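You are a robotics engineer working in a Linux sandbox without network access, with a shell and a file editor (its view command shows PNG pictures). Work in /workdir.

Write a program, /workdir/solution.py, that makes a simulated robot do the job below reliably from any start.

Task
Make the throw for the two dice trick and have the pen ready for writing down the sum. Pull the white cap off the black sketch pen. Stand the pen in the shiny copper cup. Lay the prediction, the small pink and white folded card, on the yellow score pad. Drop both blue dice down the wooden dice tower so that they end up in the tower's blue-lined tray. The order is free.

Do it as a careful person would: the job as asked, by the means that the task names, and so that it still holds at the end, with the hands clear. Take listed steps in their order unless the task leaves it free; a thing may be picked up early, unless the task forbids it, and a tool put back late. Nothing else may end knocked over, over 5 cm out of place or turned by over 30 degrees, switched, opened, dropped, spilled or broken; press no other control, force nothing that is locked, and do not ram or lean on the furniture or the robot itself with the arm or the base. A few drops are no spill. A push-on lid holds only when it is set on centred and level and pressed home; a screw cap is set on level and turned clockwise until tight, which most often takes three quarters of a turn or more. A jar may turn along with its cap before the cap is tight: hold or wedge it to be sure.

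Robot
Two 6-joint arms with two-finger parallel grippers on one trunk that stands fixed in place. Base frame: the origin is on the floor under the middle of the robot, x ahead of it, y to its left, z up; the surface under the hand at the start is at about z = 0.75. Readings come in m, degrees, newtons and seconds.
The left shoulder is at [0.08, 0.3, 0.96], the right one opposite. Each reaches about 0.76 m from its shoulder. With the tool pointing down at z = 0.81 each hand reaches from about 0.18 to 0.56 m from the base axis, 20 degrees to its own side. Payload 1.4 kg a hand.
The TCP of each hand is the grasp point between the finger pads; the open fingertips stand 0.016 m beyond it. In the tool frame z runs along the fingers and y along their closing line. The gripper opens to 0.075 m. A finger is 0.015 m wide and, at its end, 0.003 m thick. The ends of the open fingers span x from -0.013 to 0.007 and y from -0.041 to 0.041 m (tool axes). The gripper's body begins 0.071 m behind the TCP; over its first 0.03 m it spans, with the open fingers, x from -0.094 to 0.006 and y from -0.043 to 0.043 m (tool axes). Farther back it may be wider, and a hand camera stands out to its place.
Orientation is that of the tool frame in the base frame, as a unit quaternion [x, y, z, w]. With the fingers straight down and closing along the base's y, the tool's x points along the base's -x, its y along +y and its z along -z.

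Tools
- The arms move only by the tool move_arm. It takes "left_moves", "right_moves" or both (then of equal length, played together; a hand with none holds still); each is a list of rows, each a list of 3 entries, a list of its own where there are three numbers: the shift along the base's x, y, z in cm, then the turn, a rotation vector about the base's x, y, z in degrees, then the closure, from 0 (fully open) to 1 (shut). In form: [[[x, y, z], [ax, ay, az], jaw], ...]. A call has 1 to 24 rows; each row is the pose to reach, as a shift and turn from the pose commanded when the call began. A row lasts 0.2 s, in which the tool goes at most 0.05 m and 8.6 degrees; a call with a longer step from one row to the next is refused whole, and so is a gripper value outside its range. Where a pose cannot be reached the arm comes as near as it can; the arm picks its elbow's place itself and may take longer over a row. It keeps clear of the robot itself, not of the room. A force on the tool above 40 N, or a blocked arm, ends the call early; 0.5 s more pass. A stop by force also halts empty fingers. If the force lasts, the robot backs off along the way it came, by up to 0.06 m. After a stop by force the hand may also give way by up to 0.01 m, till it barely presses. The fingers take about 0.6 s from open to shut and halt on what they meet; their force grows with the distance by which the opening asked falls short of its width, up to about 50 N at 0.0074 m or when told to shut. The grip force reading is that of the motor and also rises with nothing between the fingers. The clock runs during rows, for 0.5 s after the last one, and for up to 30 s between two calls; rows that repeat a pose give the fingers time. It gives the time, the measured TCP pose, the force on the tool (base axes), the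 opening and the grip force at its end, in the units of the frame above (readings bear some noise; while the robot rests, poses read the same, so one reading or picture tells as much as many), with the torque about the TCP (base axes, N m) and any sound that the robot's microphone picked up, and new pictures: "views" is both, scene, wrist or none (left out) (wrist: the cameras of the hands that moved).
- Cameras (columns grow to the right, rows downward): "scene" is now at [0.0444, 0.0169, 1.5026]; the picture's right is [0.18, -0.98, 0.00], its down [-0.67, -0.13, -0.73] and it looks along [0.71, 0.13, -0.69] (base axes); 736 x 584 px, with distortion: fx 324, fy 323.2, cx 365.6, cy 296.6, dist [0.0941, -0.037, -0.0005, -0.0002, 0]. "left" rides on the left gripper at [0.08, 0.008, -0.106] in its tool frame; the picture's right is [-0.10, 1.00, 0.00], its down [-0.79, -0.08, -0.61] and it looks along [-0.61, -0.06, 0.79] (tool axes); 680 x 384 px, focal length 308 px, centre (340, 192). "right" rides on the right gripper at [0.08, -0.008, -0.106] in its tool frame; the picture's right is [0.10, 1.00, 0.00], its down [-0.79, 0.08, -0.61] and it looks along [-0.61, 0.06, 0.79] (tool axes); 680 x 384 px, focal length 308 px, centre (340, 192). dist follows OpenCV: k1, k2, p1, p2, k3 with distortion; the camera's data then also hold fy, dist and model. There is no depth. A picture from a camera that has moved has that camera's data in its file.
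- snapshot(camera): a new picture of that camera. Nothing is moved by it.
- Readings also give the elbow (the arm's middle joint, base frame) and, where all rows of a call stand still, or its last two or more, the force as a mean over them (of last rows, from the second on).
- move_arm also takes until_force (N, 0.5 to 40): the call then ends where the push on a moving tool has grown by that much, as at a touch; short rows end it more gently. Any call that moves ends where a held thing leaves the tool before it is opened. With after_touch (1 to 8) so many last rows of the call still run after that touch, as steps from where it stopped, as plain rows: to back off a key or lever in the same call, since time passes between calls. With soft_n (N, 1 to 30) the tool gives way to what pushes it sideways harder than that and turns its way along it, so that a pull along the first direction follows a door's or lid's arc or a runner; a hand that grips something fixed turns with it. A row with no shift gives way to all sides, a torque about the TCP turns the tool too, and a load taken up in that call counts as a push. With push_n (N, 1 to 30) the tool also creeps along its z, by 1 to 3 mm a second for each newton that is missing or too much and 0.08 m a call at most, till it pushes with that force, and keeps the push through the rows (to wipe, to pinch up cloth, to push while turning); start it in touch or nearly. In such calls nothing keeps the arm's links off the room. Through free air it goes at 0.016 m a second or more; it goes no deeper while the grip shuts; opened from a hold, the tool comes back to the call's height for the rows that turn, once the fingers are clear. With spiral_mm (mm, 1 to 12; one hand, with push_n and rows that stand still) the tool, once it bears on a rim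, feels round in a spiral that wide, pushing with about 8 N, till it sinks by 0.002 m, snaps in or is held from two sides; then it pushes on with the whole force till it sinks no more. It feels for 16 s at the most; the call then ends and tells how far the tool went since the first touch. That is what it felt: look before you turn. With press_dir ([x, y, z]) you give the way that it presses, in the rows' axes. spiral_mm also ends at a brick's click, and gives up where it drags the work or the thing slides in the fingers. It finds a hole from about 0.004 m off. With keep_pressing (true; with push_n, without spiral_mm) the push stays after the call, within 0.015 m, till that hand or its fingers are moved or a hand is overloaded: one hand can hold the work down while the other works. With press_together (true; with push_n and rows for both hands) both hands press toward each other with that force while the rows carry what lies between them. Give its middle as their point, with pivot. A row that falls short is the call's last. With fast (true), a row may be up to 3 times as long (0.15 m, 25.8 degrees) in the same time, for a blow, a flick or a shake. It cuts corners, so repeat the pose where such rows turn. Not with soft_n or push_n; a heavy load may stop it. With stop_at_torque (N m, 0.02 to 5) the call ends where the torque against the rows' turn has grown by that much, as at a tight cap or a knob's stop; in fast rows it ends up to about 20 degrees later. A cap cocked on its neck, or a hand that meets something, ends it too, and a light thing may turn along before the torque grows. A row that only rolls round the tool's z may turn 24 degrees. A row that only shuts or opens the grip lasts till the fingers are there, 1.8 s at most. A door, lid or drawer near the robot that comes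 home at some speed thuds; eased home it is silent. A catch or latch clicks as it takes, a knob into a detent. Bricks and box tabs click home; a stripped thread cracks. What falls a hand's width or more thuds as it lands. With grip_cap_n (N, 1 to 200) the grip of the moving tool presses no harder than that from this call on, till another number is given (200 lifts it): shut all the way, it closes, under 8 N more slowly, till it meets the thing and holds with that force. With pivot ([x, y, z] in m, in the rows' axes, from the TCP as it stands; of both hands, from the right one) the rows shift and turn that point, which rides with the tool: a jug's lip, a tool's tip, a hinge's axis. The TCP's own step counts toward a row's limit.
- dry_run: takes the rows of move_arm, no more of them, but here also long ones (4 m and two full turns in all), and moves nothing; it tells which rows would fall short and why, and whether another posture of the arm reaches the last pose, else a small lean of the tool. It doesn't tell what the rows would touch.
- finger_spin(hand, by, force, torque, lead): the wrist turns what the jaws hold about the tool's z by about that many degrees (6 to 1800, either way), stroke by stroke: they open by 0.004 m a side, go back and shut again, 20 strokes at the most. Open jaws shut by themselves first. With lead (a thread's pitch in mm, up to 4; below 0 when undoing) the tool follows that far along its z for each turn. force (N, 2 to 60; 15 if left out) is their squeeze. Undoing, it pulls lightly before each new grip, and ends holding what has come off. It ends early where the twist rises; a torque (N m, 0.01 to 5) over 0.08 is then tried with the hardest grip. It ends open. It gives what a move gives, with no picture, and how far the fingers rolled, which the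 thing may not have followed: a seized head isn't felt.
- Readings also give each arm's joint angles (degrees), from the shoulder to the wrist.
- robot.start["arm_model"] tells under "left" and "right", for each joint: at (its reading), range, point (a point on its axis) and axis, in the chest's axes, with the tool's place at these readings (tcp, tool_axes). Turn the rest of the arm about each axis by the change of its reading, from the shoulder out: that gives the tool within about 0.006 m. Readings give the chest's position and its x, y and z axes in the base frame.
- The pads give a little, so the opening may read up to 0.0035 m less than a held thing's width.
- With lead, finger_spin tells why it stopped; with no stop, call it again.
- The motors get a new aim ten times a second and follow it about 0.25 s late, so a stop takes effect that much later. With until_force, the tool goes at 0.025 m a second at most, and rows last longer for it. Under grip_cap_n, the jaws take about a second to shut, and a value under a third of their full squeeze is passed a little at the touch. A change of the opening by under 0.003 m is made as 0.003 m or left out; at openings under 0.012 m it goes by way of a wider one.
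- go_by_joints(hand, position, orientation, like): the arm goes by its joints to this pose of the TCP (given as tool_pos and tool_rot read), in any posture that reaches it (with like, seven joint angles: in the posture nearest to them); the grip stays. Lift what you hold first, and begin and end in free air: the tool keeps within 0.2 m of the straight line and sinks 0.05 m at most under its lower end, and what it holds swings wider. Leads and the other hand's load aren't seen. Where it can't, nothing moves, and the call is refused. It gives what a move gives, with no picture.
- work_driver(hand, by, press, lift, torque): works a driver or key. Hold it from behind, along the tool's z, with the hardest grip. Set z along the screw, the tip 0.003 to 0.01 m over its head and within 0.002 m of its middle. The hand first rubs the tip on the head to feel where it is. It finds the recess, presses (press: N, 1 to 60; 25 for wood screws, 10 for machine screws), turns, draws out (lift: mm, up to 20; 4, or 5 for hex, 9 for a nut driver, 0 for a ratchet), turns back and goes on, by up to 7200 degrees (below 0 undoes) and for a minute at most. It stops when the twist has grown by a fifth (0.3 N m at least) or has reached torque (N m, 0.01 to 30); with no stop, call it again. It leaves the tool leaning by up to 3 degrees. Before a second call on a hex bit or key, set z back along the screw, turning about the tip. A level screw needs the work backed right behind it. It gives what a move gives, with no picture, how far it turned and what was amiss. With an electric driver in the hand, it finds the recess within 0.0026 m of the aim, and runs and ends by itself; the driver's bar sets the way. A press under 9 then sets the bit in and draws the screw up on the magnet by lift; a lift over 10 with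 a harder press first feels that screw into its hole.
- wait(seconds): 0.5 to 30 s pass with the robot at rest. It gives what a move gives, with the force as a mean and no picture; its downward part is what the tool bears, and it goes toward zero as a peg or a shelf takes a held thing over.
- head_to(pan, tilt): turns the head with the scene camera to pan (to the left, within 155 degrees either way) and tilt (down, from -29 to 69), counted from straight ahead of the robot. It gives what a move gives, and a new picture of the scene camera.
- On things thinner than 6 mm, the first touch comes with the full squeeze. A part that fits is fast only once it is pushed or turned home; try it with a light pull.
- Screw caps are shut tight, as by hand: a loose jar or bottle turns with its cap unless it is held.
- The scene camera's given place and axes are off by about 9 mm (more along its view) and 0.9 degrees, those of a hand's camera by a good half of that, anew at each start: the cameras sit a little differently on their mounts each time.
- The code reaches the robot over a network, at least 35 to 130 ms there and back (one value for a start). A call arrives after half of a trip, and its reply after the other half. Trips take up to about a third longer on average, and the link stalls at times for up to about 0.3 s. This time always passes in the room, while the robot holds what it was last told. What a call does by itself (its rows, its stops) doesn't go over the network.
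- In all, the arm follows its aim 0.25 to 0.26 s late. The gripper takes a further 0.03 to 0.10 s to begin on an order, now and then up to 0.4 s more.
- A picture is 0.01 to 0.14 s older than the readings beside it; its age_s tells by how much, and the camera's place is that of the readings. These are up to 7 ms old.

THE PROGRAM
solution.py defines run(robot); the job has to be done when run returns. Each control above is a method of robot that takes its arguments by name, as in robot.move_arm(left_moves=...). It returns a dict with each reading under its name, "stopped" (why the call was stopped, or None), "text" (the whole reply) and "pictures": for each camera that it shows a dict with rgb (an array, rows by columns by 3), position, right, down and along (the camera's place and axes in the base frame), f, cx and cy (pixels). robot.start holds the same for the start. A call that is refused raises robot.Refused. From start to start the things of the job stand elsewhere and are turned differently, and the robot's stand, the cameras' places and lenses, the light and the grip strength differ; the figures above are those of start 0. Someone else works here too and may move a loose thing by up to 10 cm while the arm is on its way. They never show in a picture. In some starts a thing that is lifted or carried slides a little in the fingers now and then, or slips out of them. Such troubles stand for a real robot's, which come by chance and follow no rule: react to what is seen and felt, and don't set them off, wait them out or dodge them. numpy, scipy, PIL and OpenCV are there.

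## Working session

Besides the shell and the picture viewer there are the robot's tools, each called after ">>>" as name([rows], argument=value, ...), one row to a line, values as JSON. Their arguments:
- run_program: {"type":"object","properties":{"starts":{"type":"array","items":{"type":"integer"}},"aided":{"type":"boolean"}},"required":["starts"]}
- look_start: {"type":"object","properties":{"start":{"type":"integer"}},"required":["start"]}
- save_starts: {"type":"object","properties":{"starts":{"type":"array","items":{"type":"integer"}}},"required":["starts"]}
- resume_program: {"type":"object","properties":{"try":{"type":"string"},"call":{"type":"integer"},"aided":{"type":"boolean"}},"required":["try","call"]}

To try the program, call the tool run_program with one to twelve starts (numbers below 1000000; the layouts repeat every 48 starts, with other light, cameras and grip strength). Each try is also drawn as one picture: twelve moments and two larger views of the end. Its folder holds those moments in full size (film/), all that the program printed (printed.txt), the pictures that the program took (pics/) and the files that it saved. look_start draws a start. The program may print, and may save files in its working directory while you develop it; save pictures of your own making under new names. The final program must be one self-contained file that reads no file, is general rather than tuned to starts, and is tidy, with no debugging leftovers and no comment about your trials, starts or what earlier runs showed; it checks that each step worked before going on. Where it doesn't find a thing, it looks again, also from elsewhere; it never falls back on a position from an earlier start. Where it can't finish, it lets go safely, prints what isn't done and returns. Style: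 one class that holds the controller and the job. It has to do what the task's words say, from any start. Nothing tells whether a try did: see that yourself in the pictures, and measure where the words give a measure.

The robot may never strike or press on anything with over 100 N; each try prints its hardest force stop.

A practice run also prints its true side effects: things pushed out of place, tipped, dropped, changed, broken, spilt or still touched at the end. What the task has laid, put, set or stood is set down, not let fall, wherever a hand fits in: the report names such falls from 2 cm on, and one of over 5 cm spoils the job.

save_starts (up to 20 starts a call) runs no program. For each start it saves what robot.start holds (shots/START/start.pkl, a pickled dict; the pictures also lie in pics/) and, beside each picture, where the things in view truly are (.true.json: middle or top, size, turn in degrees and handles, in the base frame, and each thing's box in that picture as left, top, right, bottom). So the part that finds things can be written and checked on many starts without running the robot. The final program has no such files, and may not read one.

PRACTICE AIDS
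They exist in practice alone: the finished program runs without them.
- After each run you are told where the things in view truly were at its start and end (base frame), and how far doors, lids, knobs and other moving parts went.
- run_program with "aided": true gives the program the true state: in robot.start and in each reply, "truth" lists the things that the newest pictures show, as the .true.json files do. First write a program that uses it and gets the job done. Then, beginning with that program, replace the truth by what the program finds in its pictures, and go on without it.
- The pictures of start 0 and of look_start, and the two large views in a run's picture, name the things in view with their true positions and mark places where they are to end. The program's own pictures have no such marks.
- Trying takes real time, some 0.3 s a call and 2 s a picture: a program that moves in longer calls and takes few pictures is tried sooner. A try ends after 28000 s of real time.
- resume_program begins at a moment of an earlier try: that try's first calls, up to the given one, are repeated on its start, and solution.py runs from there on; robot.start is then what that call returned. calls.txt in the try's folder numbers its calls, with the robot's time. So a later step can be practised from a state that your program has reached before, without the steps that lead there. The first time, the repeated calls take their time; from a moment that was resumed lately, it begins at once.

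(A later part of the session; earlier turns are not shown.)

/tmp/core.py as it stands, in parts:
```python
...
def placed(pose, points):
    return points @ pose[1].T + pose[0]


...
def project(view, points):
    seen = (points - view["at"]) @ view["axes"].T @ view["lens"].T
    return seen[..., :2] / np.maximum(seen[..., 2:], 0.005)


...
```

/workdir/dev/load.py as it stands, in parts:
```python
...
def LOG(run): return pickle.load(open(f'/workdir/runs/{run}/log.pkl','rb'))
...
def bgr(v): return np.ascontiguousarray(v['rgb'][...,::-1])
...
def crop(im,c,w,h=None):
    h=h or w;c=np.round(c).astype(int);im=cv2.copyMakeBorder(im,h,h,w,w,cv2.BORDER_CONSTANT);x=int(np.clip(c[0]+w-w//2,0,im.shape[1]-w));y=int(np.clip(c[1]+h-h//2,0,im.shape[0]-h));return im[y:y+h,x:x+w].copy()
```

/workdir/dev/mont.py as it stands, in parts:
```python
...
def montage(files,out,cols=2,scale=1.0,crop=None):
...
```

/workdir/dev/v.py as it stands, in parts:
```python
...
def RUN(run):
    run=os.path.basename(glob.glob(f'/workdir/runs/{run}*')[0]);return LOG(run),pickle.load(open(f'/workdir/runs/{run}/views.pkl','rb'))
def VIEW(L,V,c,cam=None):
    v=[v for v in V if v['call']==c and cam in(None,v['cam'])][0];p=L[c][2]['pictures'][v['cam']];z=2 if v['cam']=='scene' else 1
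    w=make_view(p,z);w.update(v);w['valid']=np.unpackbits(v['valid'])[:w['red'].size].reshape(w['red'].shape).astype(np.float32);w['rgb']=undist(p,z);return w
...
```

```bash
cd /workdir/dev; cat rec.py exp7.py lg.sh v.py; ls ../runs; ls ../runs/015*
```

```text
import pickle, sys, time, json, traceback
np.set_printoptions(precision=4, suppress=True, linewidth=200)
class Rec:
    """dev: records all calls"""
    def __init__(s, robot):
        s._r = robot; s.start = robot.start; s.Refused = robot.Refused; s.log = [('start', {}, robot.start)]
    def __getattr__(s, n):
        f = getattr(s._r, n)
        def g(**k):
            try: r = f(**k)
            except s._r.Refused as e:
                s.log.append((n, k, {'refused': str(e)})); raise
            s.log.append((n, k, r)); return r
        return g
    def save(s): pickle.dump(s.log, open('log.pkl', 'wb')); pickle.dump(s.__dict__.get('views'), open('views.pkl', 'wb'))
def start_no():
    import os
    return int(os.getcwd().split('start')[-1].split('_')[0])
def instrument(d, robot, F):
    """dev: traces methods, and keeps the calibrated views"""
    import functools
    depth = [0]; robot.views = []
    def short(x):
        if isinstance(x, dict) and 'lens' in x: return f"view{x.get('call')}" + ('' if x.get('registered', True) else '(UNREG)')
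        if isinstance(x, tuple) and len(x) == 2 and isinstance(x[1], np.ndarray) and x[1].shape == (3, 3):
            z = x[1][:, 2]
            return f"{(x[0]*1e3).round().astype(int).tolist()}" + (f"h{heading_of(x[1][:, 0]):.0f}" if z[2] > .99 else f"h{heading_of(x[1][:, 1])-90:.0f}t{np.degrees(np.arccos(np.clip(-z[2], -1, 1))):.0f}")
        if isinstance(x, (list, tuple)): return '[' + ','.join(map(short, x)) + ']' if len(x) < 4 else f'[{len(x)}]'
        if isinstance(x, np.ndarray): return str(x.round(3).tolist())
        if isinstance(x, float): return f'{x:.4g}'
        return '' if callable(x) or isinstance(x, range) else str(x)
    def wrapm(n):
        f = getattr(d, n)
        @functools.wraps(f)
        def g(*a, **k):
            c0 = len(robot.log); t0 = time.process_time(); depth[0] += 1
            if n in BIG: F.write(' '*depth[0] + f"> {n} {' '.join(map(short, a))} #{c0}\n")
            try: r = f(*a, **k)
            finally: depth[0] -= 1
            ex = ''
            if n in ('hand_view', 'look_ahead'):
                r['call'] = len(robot.log)-1 if d.reading is not robot.start else 0
                robot.views.append(dict(call=r['call'], cam=a[0] if a else 'scene', at=r['at'], axes=r['axes'], valid=np.packbits(r['valid'] > 0), places=dict(d.places), held=dict(d.held), poses={h: d.pose(h) for h in HANDS}))
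                if n == 'look_ahead': return r
                ex = f"play {d.play[a[0]].round(1).tolist()}"
            if n == 'locate': ex = (short(d.places[a[0]]) if a[0] in d.places else '-') + (f" q={likeness(a[0], d.places[a[0]], d.without_others(a[0], a[1])):.2f}" if a[0] in d.places else '')
            if n in ('glide', 'travel'): ex = f"err {((d.pose(a[0])[0]-a[1][0])*1e3).round(1).tolist()} F {d.reading[a[0]+'_force']}"
            if n not in BIG: F.write(' '*depth[0] + f" {n} {' '.join(map(short, a))} -> {short(r) if r is not None else ''} {ex} #{len(robot.log)-1} {time.process_time()-t0:.1f}s\n"); F.flush()
            return r
        setattr(d, n, g)
    BIG = [n for n in 'survey inspect pick_up close_on release set_down shift bring_to rake throw_die lay_card stand_pen pull_cap take_from_right clear_up need'.split() if hasattr(d, n)]
    for n in BIG + [n for n in 'hand_view look_ahead locate glide travel grip plan_pick plan_meeting count_dice refit_held card_is_laid pen_is_stood holds'.split() if hasattr(d, n)]: wrapm(n)
def run(robot):
    robot = Rec(robot); LOGF = open('dev.txt', 'w')
    d = DiceTrick(robot); instrument(d, robot, LOGF)
    try:
        d.prepare(); d.survey()
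        for f, names in ((d.throw_die, DICE), (d.lay_card, ['card']), (d.stand_pen, ['pen', 'barrel'])):
            for i in range(5):
                if not any(n in d.places for n in names): break
                try:
                    f()
                    if f == d.lay_card: d.look('left')
                    if f == d.stand_pen: d.look('left')
                except RuntimeError as e:
                    print('TROUBLE', e); LOGF.write(f'TROUBLE {e}\n'); d.setbacks += 1
                d.clear_up(); d.survey()
            d.setbacks = 0
        LOGF.write('FINAL LOOKS\n')
        for h, p in (('right', placed(d.places['tower'], np.array([0, -0.05, 0.02]))), ('left', d.places['pad'][0]+[0, 0, .01]), ('left', d.places['cup'][0]+[0, 0, .08])):
            d.grip(h, 0.075)
            if d.go_to_see(h, p): d.look(h)
    except Exception:
        LOGF.write(traceback.format_exc()); print(traceback.format_exc()[-300:])
    finally:
        robot.save(); LOGF.close()
#!/bin/bash
# usage: lg.sh run from_pattern [n] ; the trace without the surveys' details
f=$(ls -d /workdir/runs/$1*/dev.txt | head -1)
awk -v p="$2" 'index($0,p){on=1} on' $f | awk '/> survey/{s=1; print; next} s&&/^  (locate|glide|travel)/{next} {s=0; print}' | grep -v "plan_pick.*#[0-9]* 0.[0-9]s$" | sed 's/ play .*\] #/ #/; s/ [0-9.]*s$//' | cut -c1-140 | head -${3:-80}
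"""usage: v.py run call[:colour[:thing]] ... ; shows pictures with models; importable"""
exec(open('/workdir/dev/load.py').read().split('RUNS=')[0]);exec('def undist'+open('/workdir/dev/load.py').read().split('def undist')[1])
def RUN(run):
    run=os.path.basename(glob.glob(f'/workdir/runs/{run}*')[0]);return LOG(run),pickle.load(open(f'/workdir/runs/{run}/views.pkl','rb'))
def VIEW(L,V,c,cam=None):
    v=[v for v in V if v['call']==c and cam in(None,v['cam'])][0];p=L[c][2]['pictures'][v['cam']];z=2 if v['cam']=='scene' else 1
    w=make_view(p,z);w.update(v);w['valid']=np.unpackbits(v['valid'])[:w['red'].size].reshape(w['red'].shape).astype(np.float32);w['rgb']=undist(p,z);return w
def things(w):
    return {**w['places'],**{n:chain(w['poses'][h],undo(g)) for h,(n,g) in w['held'].items()}}
def draw(w,col=None,focus=None,models=True,zoom=1):
    im=bgr(w) if not col else cv2.cvtColor((np.clip(colour(w,col),0,1)*255).astype(np.uint8),cv2.COLOR_GRAY2BGR)
    im=cv2.resize(im,None,fx=zoom,fy=zoom,interpolation=cv2.INTER_CUBIC)
    if models:
        cv2.drawContours(im,cv2.findContours(cv2.resize(w['valid'],None,fx=zoom,fy=zoom).astype(np.uint8),cv2.RETR_LIST,cv2.CHAIN_APPROX_SIMPLE)[0],-1,(255,128,0),1)
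        for n,p in things(w).items():
            for so in body_of(n,p):
                if ((so-w['at'])@w['axes'][2]).min()>0.01: cv2.polylines(im,[cv2.convexHull(((project(w,so)+.5)*zoom).astype(np.int32))],True,(0,255,0),1)
    if focus or w['cam']=='scene':
        c=project(w,middle_of(focus,things(w)[focus]) if focus else np.array([.5,.05,.78]));im=crop(im,c*zoom,680,384)
    cv2.putText(im,f"{w['call']} {w['cam']}",(5,15),0,.5,(0,255,255));return im
def tr(r,names):
    return [(t['name'][-8:],t.get('centre'),t.get('yaw'),t.get('tilt'),t.get('now')) for t in r.get('truth',[]) if any(n in t['name'] for n in names)]
if __name__=='__main__':
    L,V=RUN(sys.argv[1]);ims=[]
    for a in sys.argv[2:]:
        a=(a.split(':')+['','',''])[:4];ims.append(draw(VIEW(L,V,int(a[0])),a[1].strip('-'),a[2].replace('_',' '),a[1]!='-',float(a[3] or 1)))
    montage(ims,'view/a.png',2)
002_start0
003_start1
004_start0
005_start0
005_start1
005_start18
005_start8
009_start1
010_start1
011_start1
012_start2
012_start3
013_start0
013_start11
013_start12
013_start13
013_start4
013_start5
013_start7
013_start9
014_start3
015_start3
calls.txt
dev.txt
film
film.png
log.pkl
pics
printed.txt
solution.py
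views.pkl
```

```bash
cd /workdir; dev/lg.sh 015 "prepare" 5; wc -l runs/015_start3/dev.txt; dev/lg.sh 015 "throw_die" 200 | tail -130; tail -5 runs/015_start3/calls.txt | cut -c1-200
```

```text
324 runs/015_start3/dev.txt
    grip left 0.06 -> 0.0601  #80
    travel left [528, 223, 824]h10t15 ->  err [-1.1, -0.3, -1.4] F [3.8, -0.7, 0.3] #81
    hand_view left True -> view82 #82
    locate card [view82,view83] -> True [530, 220, 750]h-170 q=0.92 #83
    glide left [527, 224, 814]h10t15 ->  err [-0.1, -1.1, 1.1] F [-0.6, -0.8, 2.2] #84
    glide left [527, 224, 789]h10t15 ->  err [-0.2, -0.4, 1.2] F [0.5, -0.4, 1.8] #85
    hand_view left False -> view86(UNREG) #86
    locate card [view86(UNREG),view87] -> True [530, 220, 750]h-170 q=0.92 #87
    > close_on left card [527, 224, 774]h10t15 #88
     glide left [527, 224, 774]h10t15 0.25 ->  err [-0.6, -0.3, 0.7] F [-3.8, -0.3, 1.8] #88
     grip left 0 -> 0.0078  #89
     grip left 0.06 -> 0.0601  #90
     glide left [527, 224, 824]h10t15 ->  err [-1.0, 0.9, -3.3] F [-0.2, 0.1, -2.5] #91
TROUBLE the left hand missed the card
 > clear_up  #92
 > survey  #92
 > lay_card  #94
  > need pad card #94
  > inspect card #94
   travel left [499, 207, 887]h-11t0 ->  err [0.2, 0.5, 0.5] F [-7.0, 1.8, -1.8] #94
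   hand_view left True -> view95 #95
   locate card [view95,view96] -> True [529, 209, 750]h-172 q=0.88 #96
  > shift card [14]   #97
   > pick_up card [14] left [2, -4, 24]h-180t15 #97
    grip left 0.06 -> 0.0601  #97
    travel left [527, 212, 824]h7t15 ->  err [-1.8, -0.2, -2.3] F [2.9, -0.5, -0.7] #98
    hand_view left True -> view99 #99
    locate card [view99,view100] -> True [529, 209, 750]h-172 q=0.90 #100
    glide left [527, 213, 814]h8t15 ->  err [-0.7, -0.8, 1.0] F [-0.9, 0.8, 1.9] #101
    glide left [527, 213, 789]h8t15 ->  err [-0.7, -0.4, 1.4] F [-1.1, -0.8, 1.7] #102
    hand_view left False -> view103(UNREG) #103
    locate card [view103(UNREG),view104] -> True [528, 209, 750]h-172 q=0.91 #104
    > close_on left card [527, 213, 774]h8t15 #105
     glide left [527, 213, 774]h8t15 0.25 ->  err [-0.7, 0.9, 0.1] F [0.0, 0.0, 2.2] #105
     grip left 0 -> 0.0078  #106
     grip left 0.06 -> 0.0596  #107
     glide left [527, 213, 824]h8t15 ->  err [-0.9, 0.7, -3.7] F [0.0, -0.2, -2.6] #108
TROUBLE the left hand missed the card
 > clear_up  #109
 > survey  #109
 > lay_card  #111
  > need pad card #111
  > inspect card #111
   travel left [499, 199, 887]h-12t0 ->  err [0.9, -0.3, 0.9] F [9.1, -2.5, 3.0] #111
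   hand_view left True -> view112 #112
   locate card [view112,view113] -> True [529, 200, 750]h-170 q=0.88 #113
  > pick_up card [14] left [6, -4, 23]h-180t42 #114
   grip left 0.06 -> 0.0596  #114
   travel left [522, 203, 823]h10t42 ->  err [-0.1, 0.9, -2.1] F [4.8, 0.1, -1.2] #115
   hand_view left True -> view116 #116
   locate card [view116,view117] -> True [529, 200, 750]h-170 q=0.85 #117
   glide left [522, 203, 813]h10t42 ->  err [-0.6, 0.2, -1.0] F [-0.2, 0.4, 2.3] #118
   glide left [522, 203, 788]h10t42 ->  err [1.2, -1.3, 0.4] F [-0.7, -0.6, 0.5] #120
   hand_view left False -> view121(UNREG) #121
   locate card [view121(UNREG),view122] -> True [528, 200, 750]h-170 q=0.62 #122
   > close_on left card [522, 203, 773]h10t42 #123
    glide left [522, 203, 773]h10t42 0.25 ->  err [-1.1, -0.4, -0.4] F [-0.1, 0.5, 1.5] #123
    grip left 0 -> 0.0099  #124
    grip left 0.06 -> 0.0596  #125
    glide left [522, 203, 823]h10t42 ->  err [-0.2, 0.9, -2.4] F [-0.2, -0.1, -2.9] #126
TROUBLE the left hand missed the card
 > clear_up  #127
 > survey  #127
 > lay_card  #129
  > need pad card #129
  > inspect card #129
   travel left [504, 206, 887]h-38t0 ->  err [-0.4, 0.6, 0.9] F [-6.4, 1.9, -0.6] #129
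   hand_view left True -> view130 #130
   locate card [view130,view131] -> True [531, 195, 750]h-176 q=0.88 #131
  > pick_up card [14] left [6, -4, 23]h-180t42 #132
   grip left 0.06 -> 0.0596  #132
   travel left [525, 198, 823]h4t42 ->  err [-1.1, 0.6, -2.2] F [3.5, -0.6, -1.7] #133
   hand_view left True -> view134 #134
   locate card [view134,view135] -> False [531, 195, 750]h-176 q=0.00 #135
TROUBLE the card is not where it was seen
 > clear_up  #136
 > survey  #136
 > stand_pen  #138
  > need cup pen #138
  > inspect pen #138
   travel left [367, 111, 882]h-31t0 ->  err [0.8, -1.4, -0.8] F [-3.4, 2.2, -1.3] #138
   hand_view left True -> view139 #139
   locate pen [view139,view140] -> True [401, 33, 750]h95 q=0.76 #140
  > pick_up pen [[0.25,[19, 0, 14]h0t35],[0,[18, 0, 14]h0t40],[0.4,[17, 0, 13]h0t48]] right [18, 0, 14]h0t40 #141
   grip right 0.036 -> 0.0357  #141
   travel right [400, 51, 814]h-265t40 ->  err [0.8, -1.2, -0.5] F [-3.1, -2.8, 1.5] #144
   hand_view right True -> view145 #145
   locate pen [view145,view146] -> True [402, 33, 750]h95 q=0.58 #146
   glide right [400, 51, 804]h-265t40 ->  err [1.4, -1.1, 1.2] F [-0.8, 1.0, 1.7] #147
   glide right [400, 51, 779]h-265t40 ->  err [-0.8, 0.2, 0.7] F [0.5, 0.3, 1.4] #148
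   hand_view right False -> view149(UNREG) #149
   locate pen [view149(UNREG),view150] -> True [403, 35, 750]h95 q=0.50 #150
   > close_on right pen [400, 51, 764]h-265t40 #151
    glide right [400, 51, 764]h-265t40 0.25 ->  err [-0.0, -1.5, 1.9] F [-0.9, -0.5, 2.2] #151
    grip right 0 -> 0.0067  #152
   glide right [400, 51, 814]h-265t40 ->  err [-0.2, -0.8, -3.0] F [-0.1, -0.6, -2.8] #153
  plan_meeting pen [18, 0, 14]h0t40 -> [2.025,[370, -12, 814]h90t40]  #153
  travel right [370, -12, 814]h90t40 ->  err [-1.5, -0.3, -1.1] F [5.8, 4.3, -1.9] #154
  hand_view right True -> view155 #155
  > pull_cap [0.391, 0.154, 0.755] #156
   > take_from_right cap [130, 0, 8]h-180t52 #156
    grip left 0.03 -> 0.0296  #156
    travel left [366, 100, 845]h-89t52 ->  err [-0.7, 1.0, -0.4] F [0.4, 0.7, 1.5] #158
    hand_view left True -> view159 #159
    glide left [367, 100, 820]h-90t52 ->  err [-1.1, 0.3, -1.1] F [0.1, 0.6, 2.3] #161
    > close_on left cap [367, 100, 805]h-90t52 #162
     glide left [367, 100, 805]h-90t52 0.25 ->  err [-1.7, 0.7, -1.0] F [-0.5, 0.7, 2.2] #162
     grip left 0 -> 0.0086  #163
   glide left [366, 170, 805]h-90t52 0.2 ->  err [-0.0, -1.3, 0.2] F [-1.6, -1.0, 1.1] #164
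   > set_down left [1080] #165
    travel left [330, 153, 812]h-100t52 ->  err [-0.6, 0.9, -1.2] F [-0.1, -0.8, -1.0] #166
    hand_view left True -> view167 #167
    glide left [330, 153, 777]h-100t52 ->  err [-1.1, 0.4, -1.3] F [0.6, -0.6, 1.8] #168
    > release left [330, 153, 762]h-100t52 #169
     glide left [330, 153, 762]h-100t52 0.25 ->  err [-1.9, -0.4, 2.9] F [-2.5, 0.4, 4.7] #169
     grip left 0.03 -> 0.0296  #170
     glide left [330, 153, 812]h-100t52 ->  err [0.2, 0.8, -0.5] F [0.8, -1.1, -2.3] #171
  > take_from_right barrel [97, 0, 8]h-180t55 #172
   grip left 0.036 -> 0.0357  #172
   travel left [369, 71, 849]h-90t54 ->  err [-0.5, 1.0, -1.6] F [0.6, 0.1, -1.1] #175
   hand_view left True -> view176 #176
   glide left [370, 71, 825]h-90t54 ->  err [-0.8, 0.5, -1.1] F [0.9, 0.9, 2.1] #178
   > close_on left barrel [370, 71, 810]h-90t54 #179
    glide left [370, 71, 810]h-90t54 0.25 ->  err [-1.1, 0.5, -0.5] F [1.2, 0.5, 1.9] #179
    grip left 0 -> 0.0067  #180
  grip right 0.036 -> 0.0357  #181
  glide right [370, -8, 855]h-270t41 ->  err [0.3, -0.8, -2.1] F [0.8, -0.7, -1.1] #182
  > bring_to left cup  0.096 #183
TROUBLE the right arm finds no free way
 > clear_up  #183
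178 416.8 s move_arm
179 418.6 s move_arm
180 419.9 s move_arm
181 421.1 s move_arm
182 422.9 s move_arm
```

View /workdir/runs/015_start3/film.png

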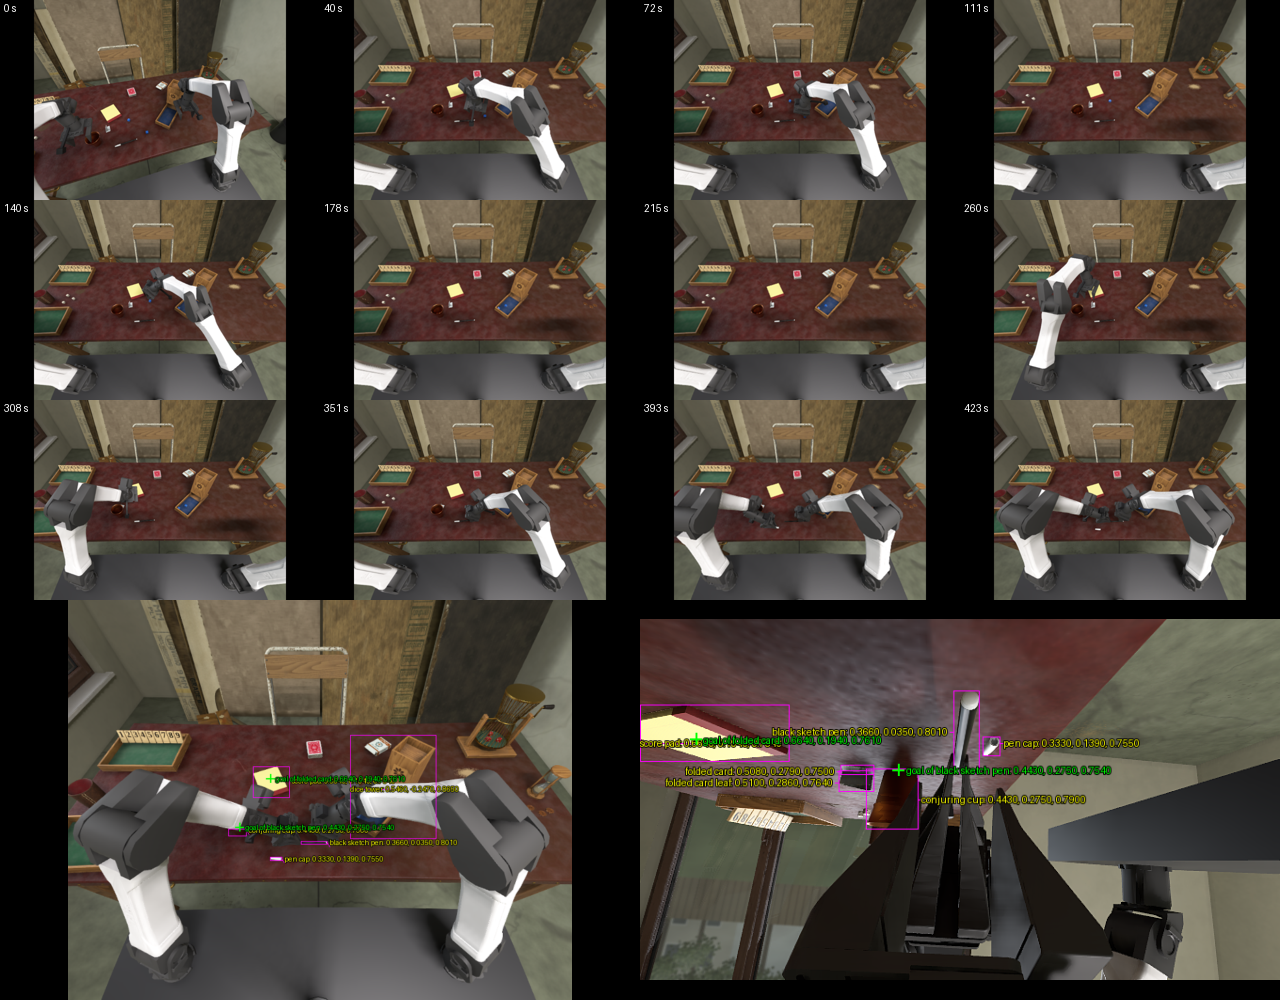

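```bash
cd /workdir; cat dev/load.py | head -40; grep -n "bring_to\|hand_view\|survey" runs/015_start3/dev.txt | head -24 | cut -c1-100; python3 - <<'E'
import re
t=0
for l in open('/workdir/runs/015_start3/dev.txt'):
    m=re.search(r'^\s*(\w+) .* ([\d.]+)s$',l)
    if m: 
        globals().setdefault('S',{}).setdefault(m[1],[]).append(float(m[2]))
for k,v in S.items(): print(k,len(v),round(sum(v),1))
E
```

```text
import sys;sys.path.insert(0,'/workdir/dev')
from util import *
import glob as _g
exec(''.join(open(f).read() for f in sorted(_g.glob('/workdir/src/[a-y]_*.py'))))
def LOG(run): return pickle.load(open(f'/workdir/runs/{run}/log.pkl','rb'))
RUNS=['013_start0','012_start2','012_start3','013_start5','013_start7','013_start9','013_start11','013_start13']
def DATA(run):
    L=LOG(run);V=pickle.load(open(f'/workdir/runs/{run}/views.pkl','rb'));s=int(run.split('start')[1])
    pic=[r for n,k,r in L if n=='head_to'][0]['pictures']['scene']
    head=make_view(pic,2);head.update(V['head']);head['rgb']=undist(pic,2.0);out=[]
    for v in V['views']:
        r=L[v['call']][2];p=r['pictures'][v['hand']];w=make_view(p);w.update(at=v['at'],axes=v['axes'],rgb=p['rgb'],tag=v['tag'],hand=v['hand'])
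        paint(w['valid'],{**w,'at':v['mount'][0],'axes':v['mount'][1]},finger_solids(r[v['hand']+'_width']),0,4);out.append(w)
    return s,head,out
def undist(picture,zoom):
    lens=np.array([[picture["f"],0,picture["cx"]],[0,picture.get("fy",picture["f"]),picture["cy"]],[0,0,1]]);rgb=picture['rgb']
    maps=cv2.initUndistortRectifyMap(lens,np.array(picture.get("dist",[0.0]*5),float),None,np.diag([zoom,zoom,1.0])@lens,(int(rgb.shape[1]*zoom),int(rgb.shape[0]*zoom)),cv2.CV_32FC1)
    return cv2.remap(rgb,*maps,cv2.INTER_LINEAR)
def bgr(v): return np.ascontiguousarray(v['rgb'][...,::-1])
def wire(im,v,pts,col=(0,255,0),k=1):
    u=project(v,pts)*k
    for i in range(8):
        for b in(1,2,4):
            if not i&b: cv2.line(im,tuple(u[i].round().astype(int).tolist()),tuple(u[i|b].round().astype(int).tolist()),col,1)
def crop(im,c,w,h=None):
    h=h or w;c=np.round(c).astype(int);im=cv2.copyMakeBorder(im,h,h,w,w,cv2.BORDER_CONSTANT);x=int(np.clip(c[0]+w-w//2,0,im.shape[1]-w));y=int(np.clip(c[1]+h-h//2,0,im.shape[0]-h));return im[y:y+h,x:x+w].copy()
1: hand_view left -> view0 play [0.0, -0.0, -0.0, -0.0, 0.0, 0.0] #3 0.4s
2: hand_view right -> view0 play [0.0, -0.0, 0.0, -0.0, 0.0, 0.0] #3 0.4s
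3: > survey  #4
12: hand_view left True -> view6 play [-0.0, 0.0, 0.0, -0.0, 0.1, -0.0] #6 0.3s
14: hand_view left True -> view8 play [0.0, -0.0, -0.0, 0.0, -0.0, -0.1] #8 0.4s
16: hand_view right True -> view12 play [-0.0, 0.0, 0.0, -0.0, 0.1, 0.1] #12 0.3s
18: hand_view right True -> view14 play [0.1, -0.0, -0.0, -0.1, -0.0, -0.1] #14 0.4s
19: > survey  #15
31:   hand_view right True -> view18 play [-0.1, 0.0, 0.0, 0.0, 0.1, 0.1] #18 0.4s
37:   hand_view right True -> view22 play [-0.0, 0.0, 0.0, -0.1, 0.2, -0.0] #22 0.4s
41:   hand_view right False -> view26(UNREG) play [-0.0, 0.0, 0.0, -0.1, 0.2, -0.0] #26 0.0s
47:  > bring_to right tower  0.02 #31
49:   hand_view right True -> view32(UNREG) play [0.0, 0.0, 0.0, 0.0, 0.0, 0.0] #32 0.2s
53:   hand_view right False -> view39(UNREG) play [0.0, 0.0, 0.0, 0.0, 0.0, 0.0] #39 0.0s
58: > survey  #44
70:   hand_view left True -> view47 play [-0.1, 0.0, 0.0, 0.0, 0.1, 0.0] #47 0.4s
76:   hand_view right True -> view53 play [-0.0, -0.0, -0.0, 0.1, 0.1, -0.2] #53 0.4s
80:   hand_view right False -> view57(UNREG) play [-0.0, -0.0, -0.0, 0.1, 0.1, -0.2] #57 0.0s
86:  > bring_to right tower  0.02 #62
88:   hand_view right True -> view63(UNREG) play [0.0, 0.0, 0.0, 0.0, 0.0, 0.0] #63 0.2s
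92:   hand_view right False -> view70(UNREG) play [0.0, 0.0, 0.0, 0.0, 0.0, 0.0] #70 0.0s
97: > survey  #75
109:   hand_view left True -> view78 play [-0.0, -0.0, -0.0, 0.0, 0.0, 0.1] #78 0.4s
132:    hand_view left True -> view82 play [0.1, -0.0, -0.0, 0.0, -0.1, -0.1] #82 0.4s
hand_view 34 9.5
locate 80 80.0
travel 24 3.8
plan_pick 39 3.0
grip 24 0.0
glide 39 0.0
plan_meeting 1 0.1
```

```bash
cd /workdir; cat > /tmp/a.py <<'E'
exec(open('/workdir/dev/v.py').read().split("if __name__")[0])
L,V=RUN('015');ims=[]
for c in (16,45,76,63):
    w=VIEW(L,V,c); T=V[-1]['places']['tower']
    z=3 if w['cam']=='scene' else 1
    im=cv2.resize(bgr(w),None,fx=z,fy=z,interpolation=cv2.INTER_CUBIC)
    ims.append(crop(im,project(w,placed(T,np.array([0,-.03,.01])))*z,600,450) if z>1 else cv2.resize(im,(600,450)))
montage(ims,'view/a.png',2)
print([v['call'] for v in V if v['cam']=='scene'])
E
python3 /tmp/a.py
```

```text
[4, 16, 19, 23, 27, 33, 40, 45, 48, 54, 58, 64, 71, 76, 79, 83, 87, 93, 96, 100, 104, 110, 113, 117, 122, 128, 131, 135, 137, 140, 146, 150, 160, 177]
```

View /workdir/view/a.png

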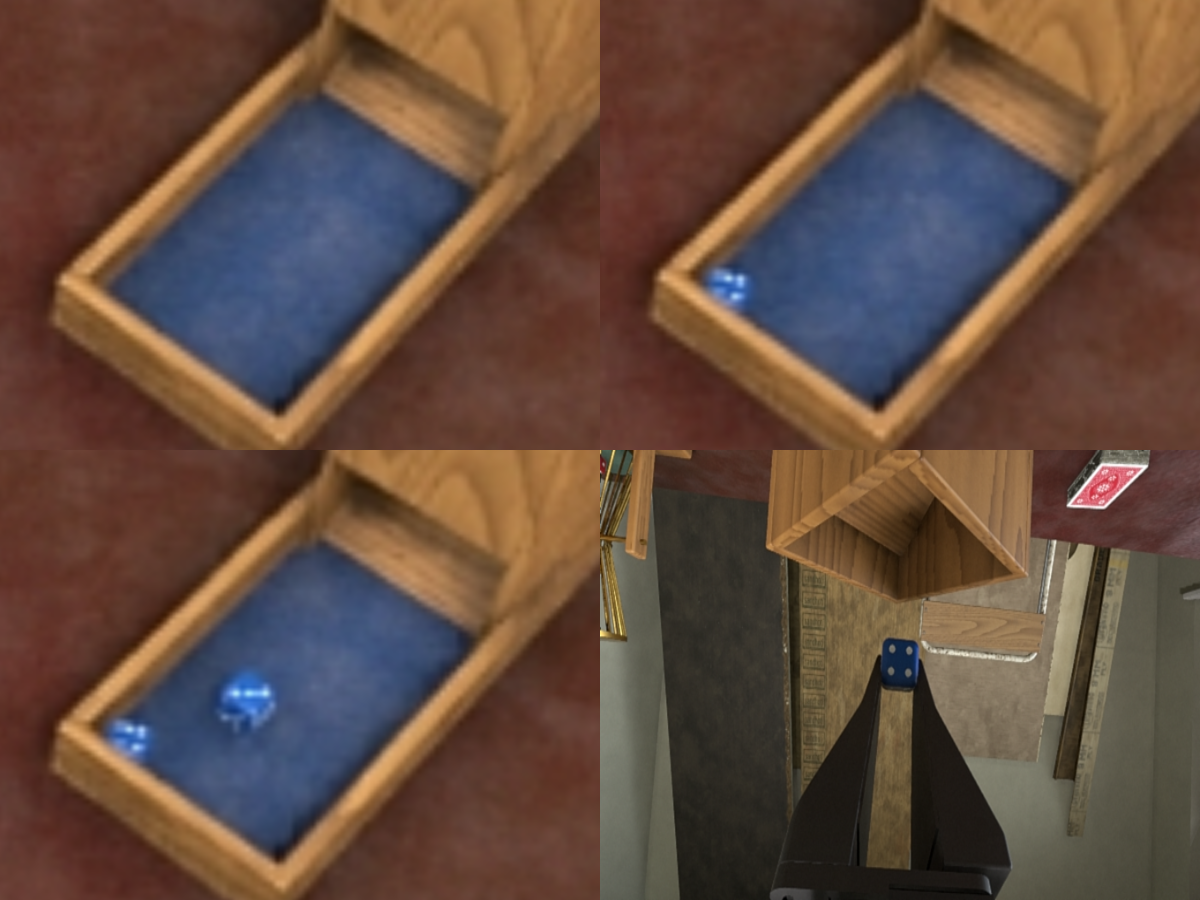

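```bash
cd /workdir; grep -l go_by_joints runs/*/calls.txt; cat > /tmp/a.py <<'E'
exec(open('/workdir/dev/v.py').read().split("if __name__")[0])
for f in sorted(glob.glob('runs/*/log.pkl')):
    L=pickle.load(open(f,'rb'))
    for i,e in enumerate(L):
        n,k,r=e[-3:] if len(e)>=3 else (None,None,None)
        if isinstance(r,dict) and (r.get('stopped') or n=='go_by_joints'): print(f[5:16],i,n,str(r.get('stopped') or r.get('refused'))[:150])
E
python3 /tmp/a.py | head -30
```

```text
010_start1/ 29 move_arm stopped in row 3 (right hand): the force on the tool passed its limit at 40 N (the readings are from after the stop); the commanded pose is now the me
010_start1/ 32 move_arm stopped in row 4 (right hand): the force on the tool passed its limit at 40 N (the readings are from after the stop); the commanded pose is now the me
012_start2/ 21 move_arm stopped in row 3 (left hand): the force on the tool changed by as much as was asked; the commanded pose now lies on the row's line, as far along as th
012_start2/ 38 move_arm stopped in row 6 (right hand): the force on the tool changed by as much as was asked; the commanded pose now lies on the row's line, as far along as t
012_start3/ 22 move_arm stopped in row 2 (left hand): the force on the tool changed by as much as was asked; the commanded pose now lies on the row's line, as far along as th
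012_start3/ 30 move_arm stopped in row 3 (left hand): the force on the tool changed by as much as was asked; the commanded pose now lies on the row's line, as far along as th
012_start3/ 45 move_arm stopped in row 11 (right hand): the force on the tool changed by as much as was asked; the commanded pose now lies on the row's line, as far along as 
```

```bash
cd /workdir; cat > /tmp/a.py <<'E'
exec(open('/workdir/dev/v.py').read().split("if __name__")[0])
L=LOG('010_start1');print(L[29][2]['stopped'])
L=LOG('012_start2');print(L[21][2]['stopped'])
E
python3 /tmp/a.py
```

```text
stopped in row 3 (right hand): the force on the tool passed its limit at 40 N (the readings are from after the stop); the commanded pose is now the measured one
stopped in row 3 (left hand): the force on the tool changed by as much as was asked; the commanded pose now lies on the row's line, as far along as the tool got
```

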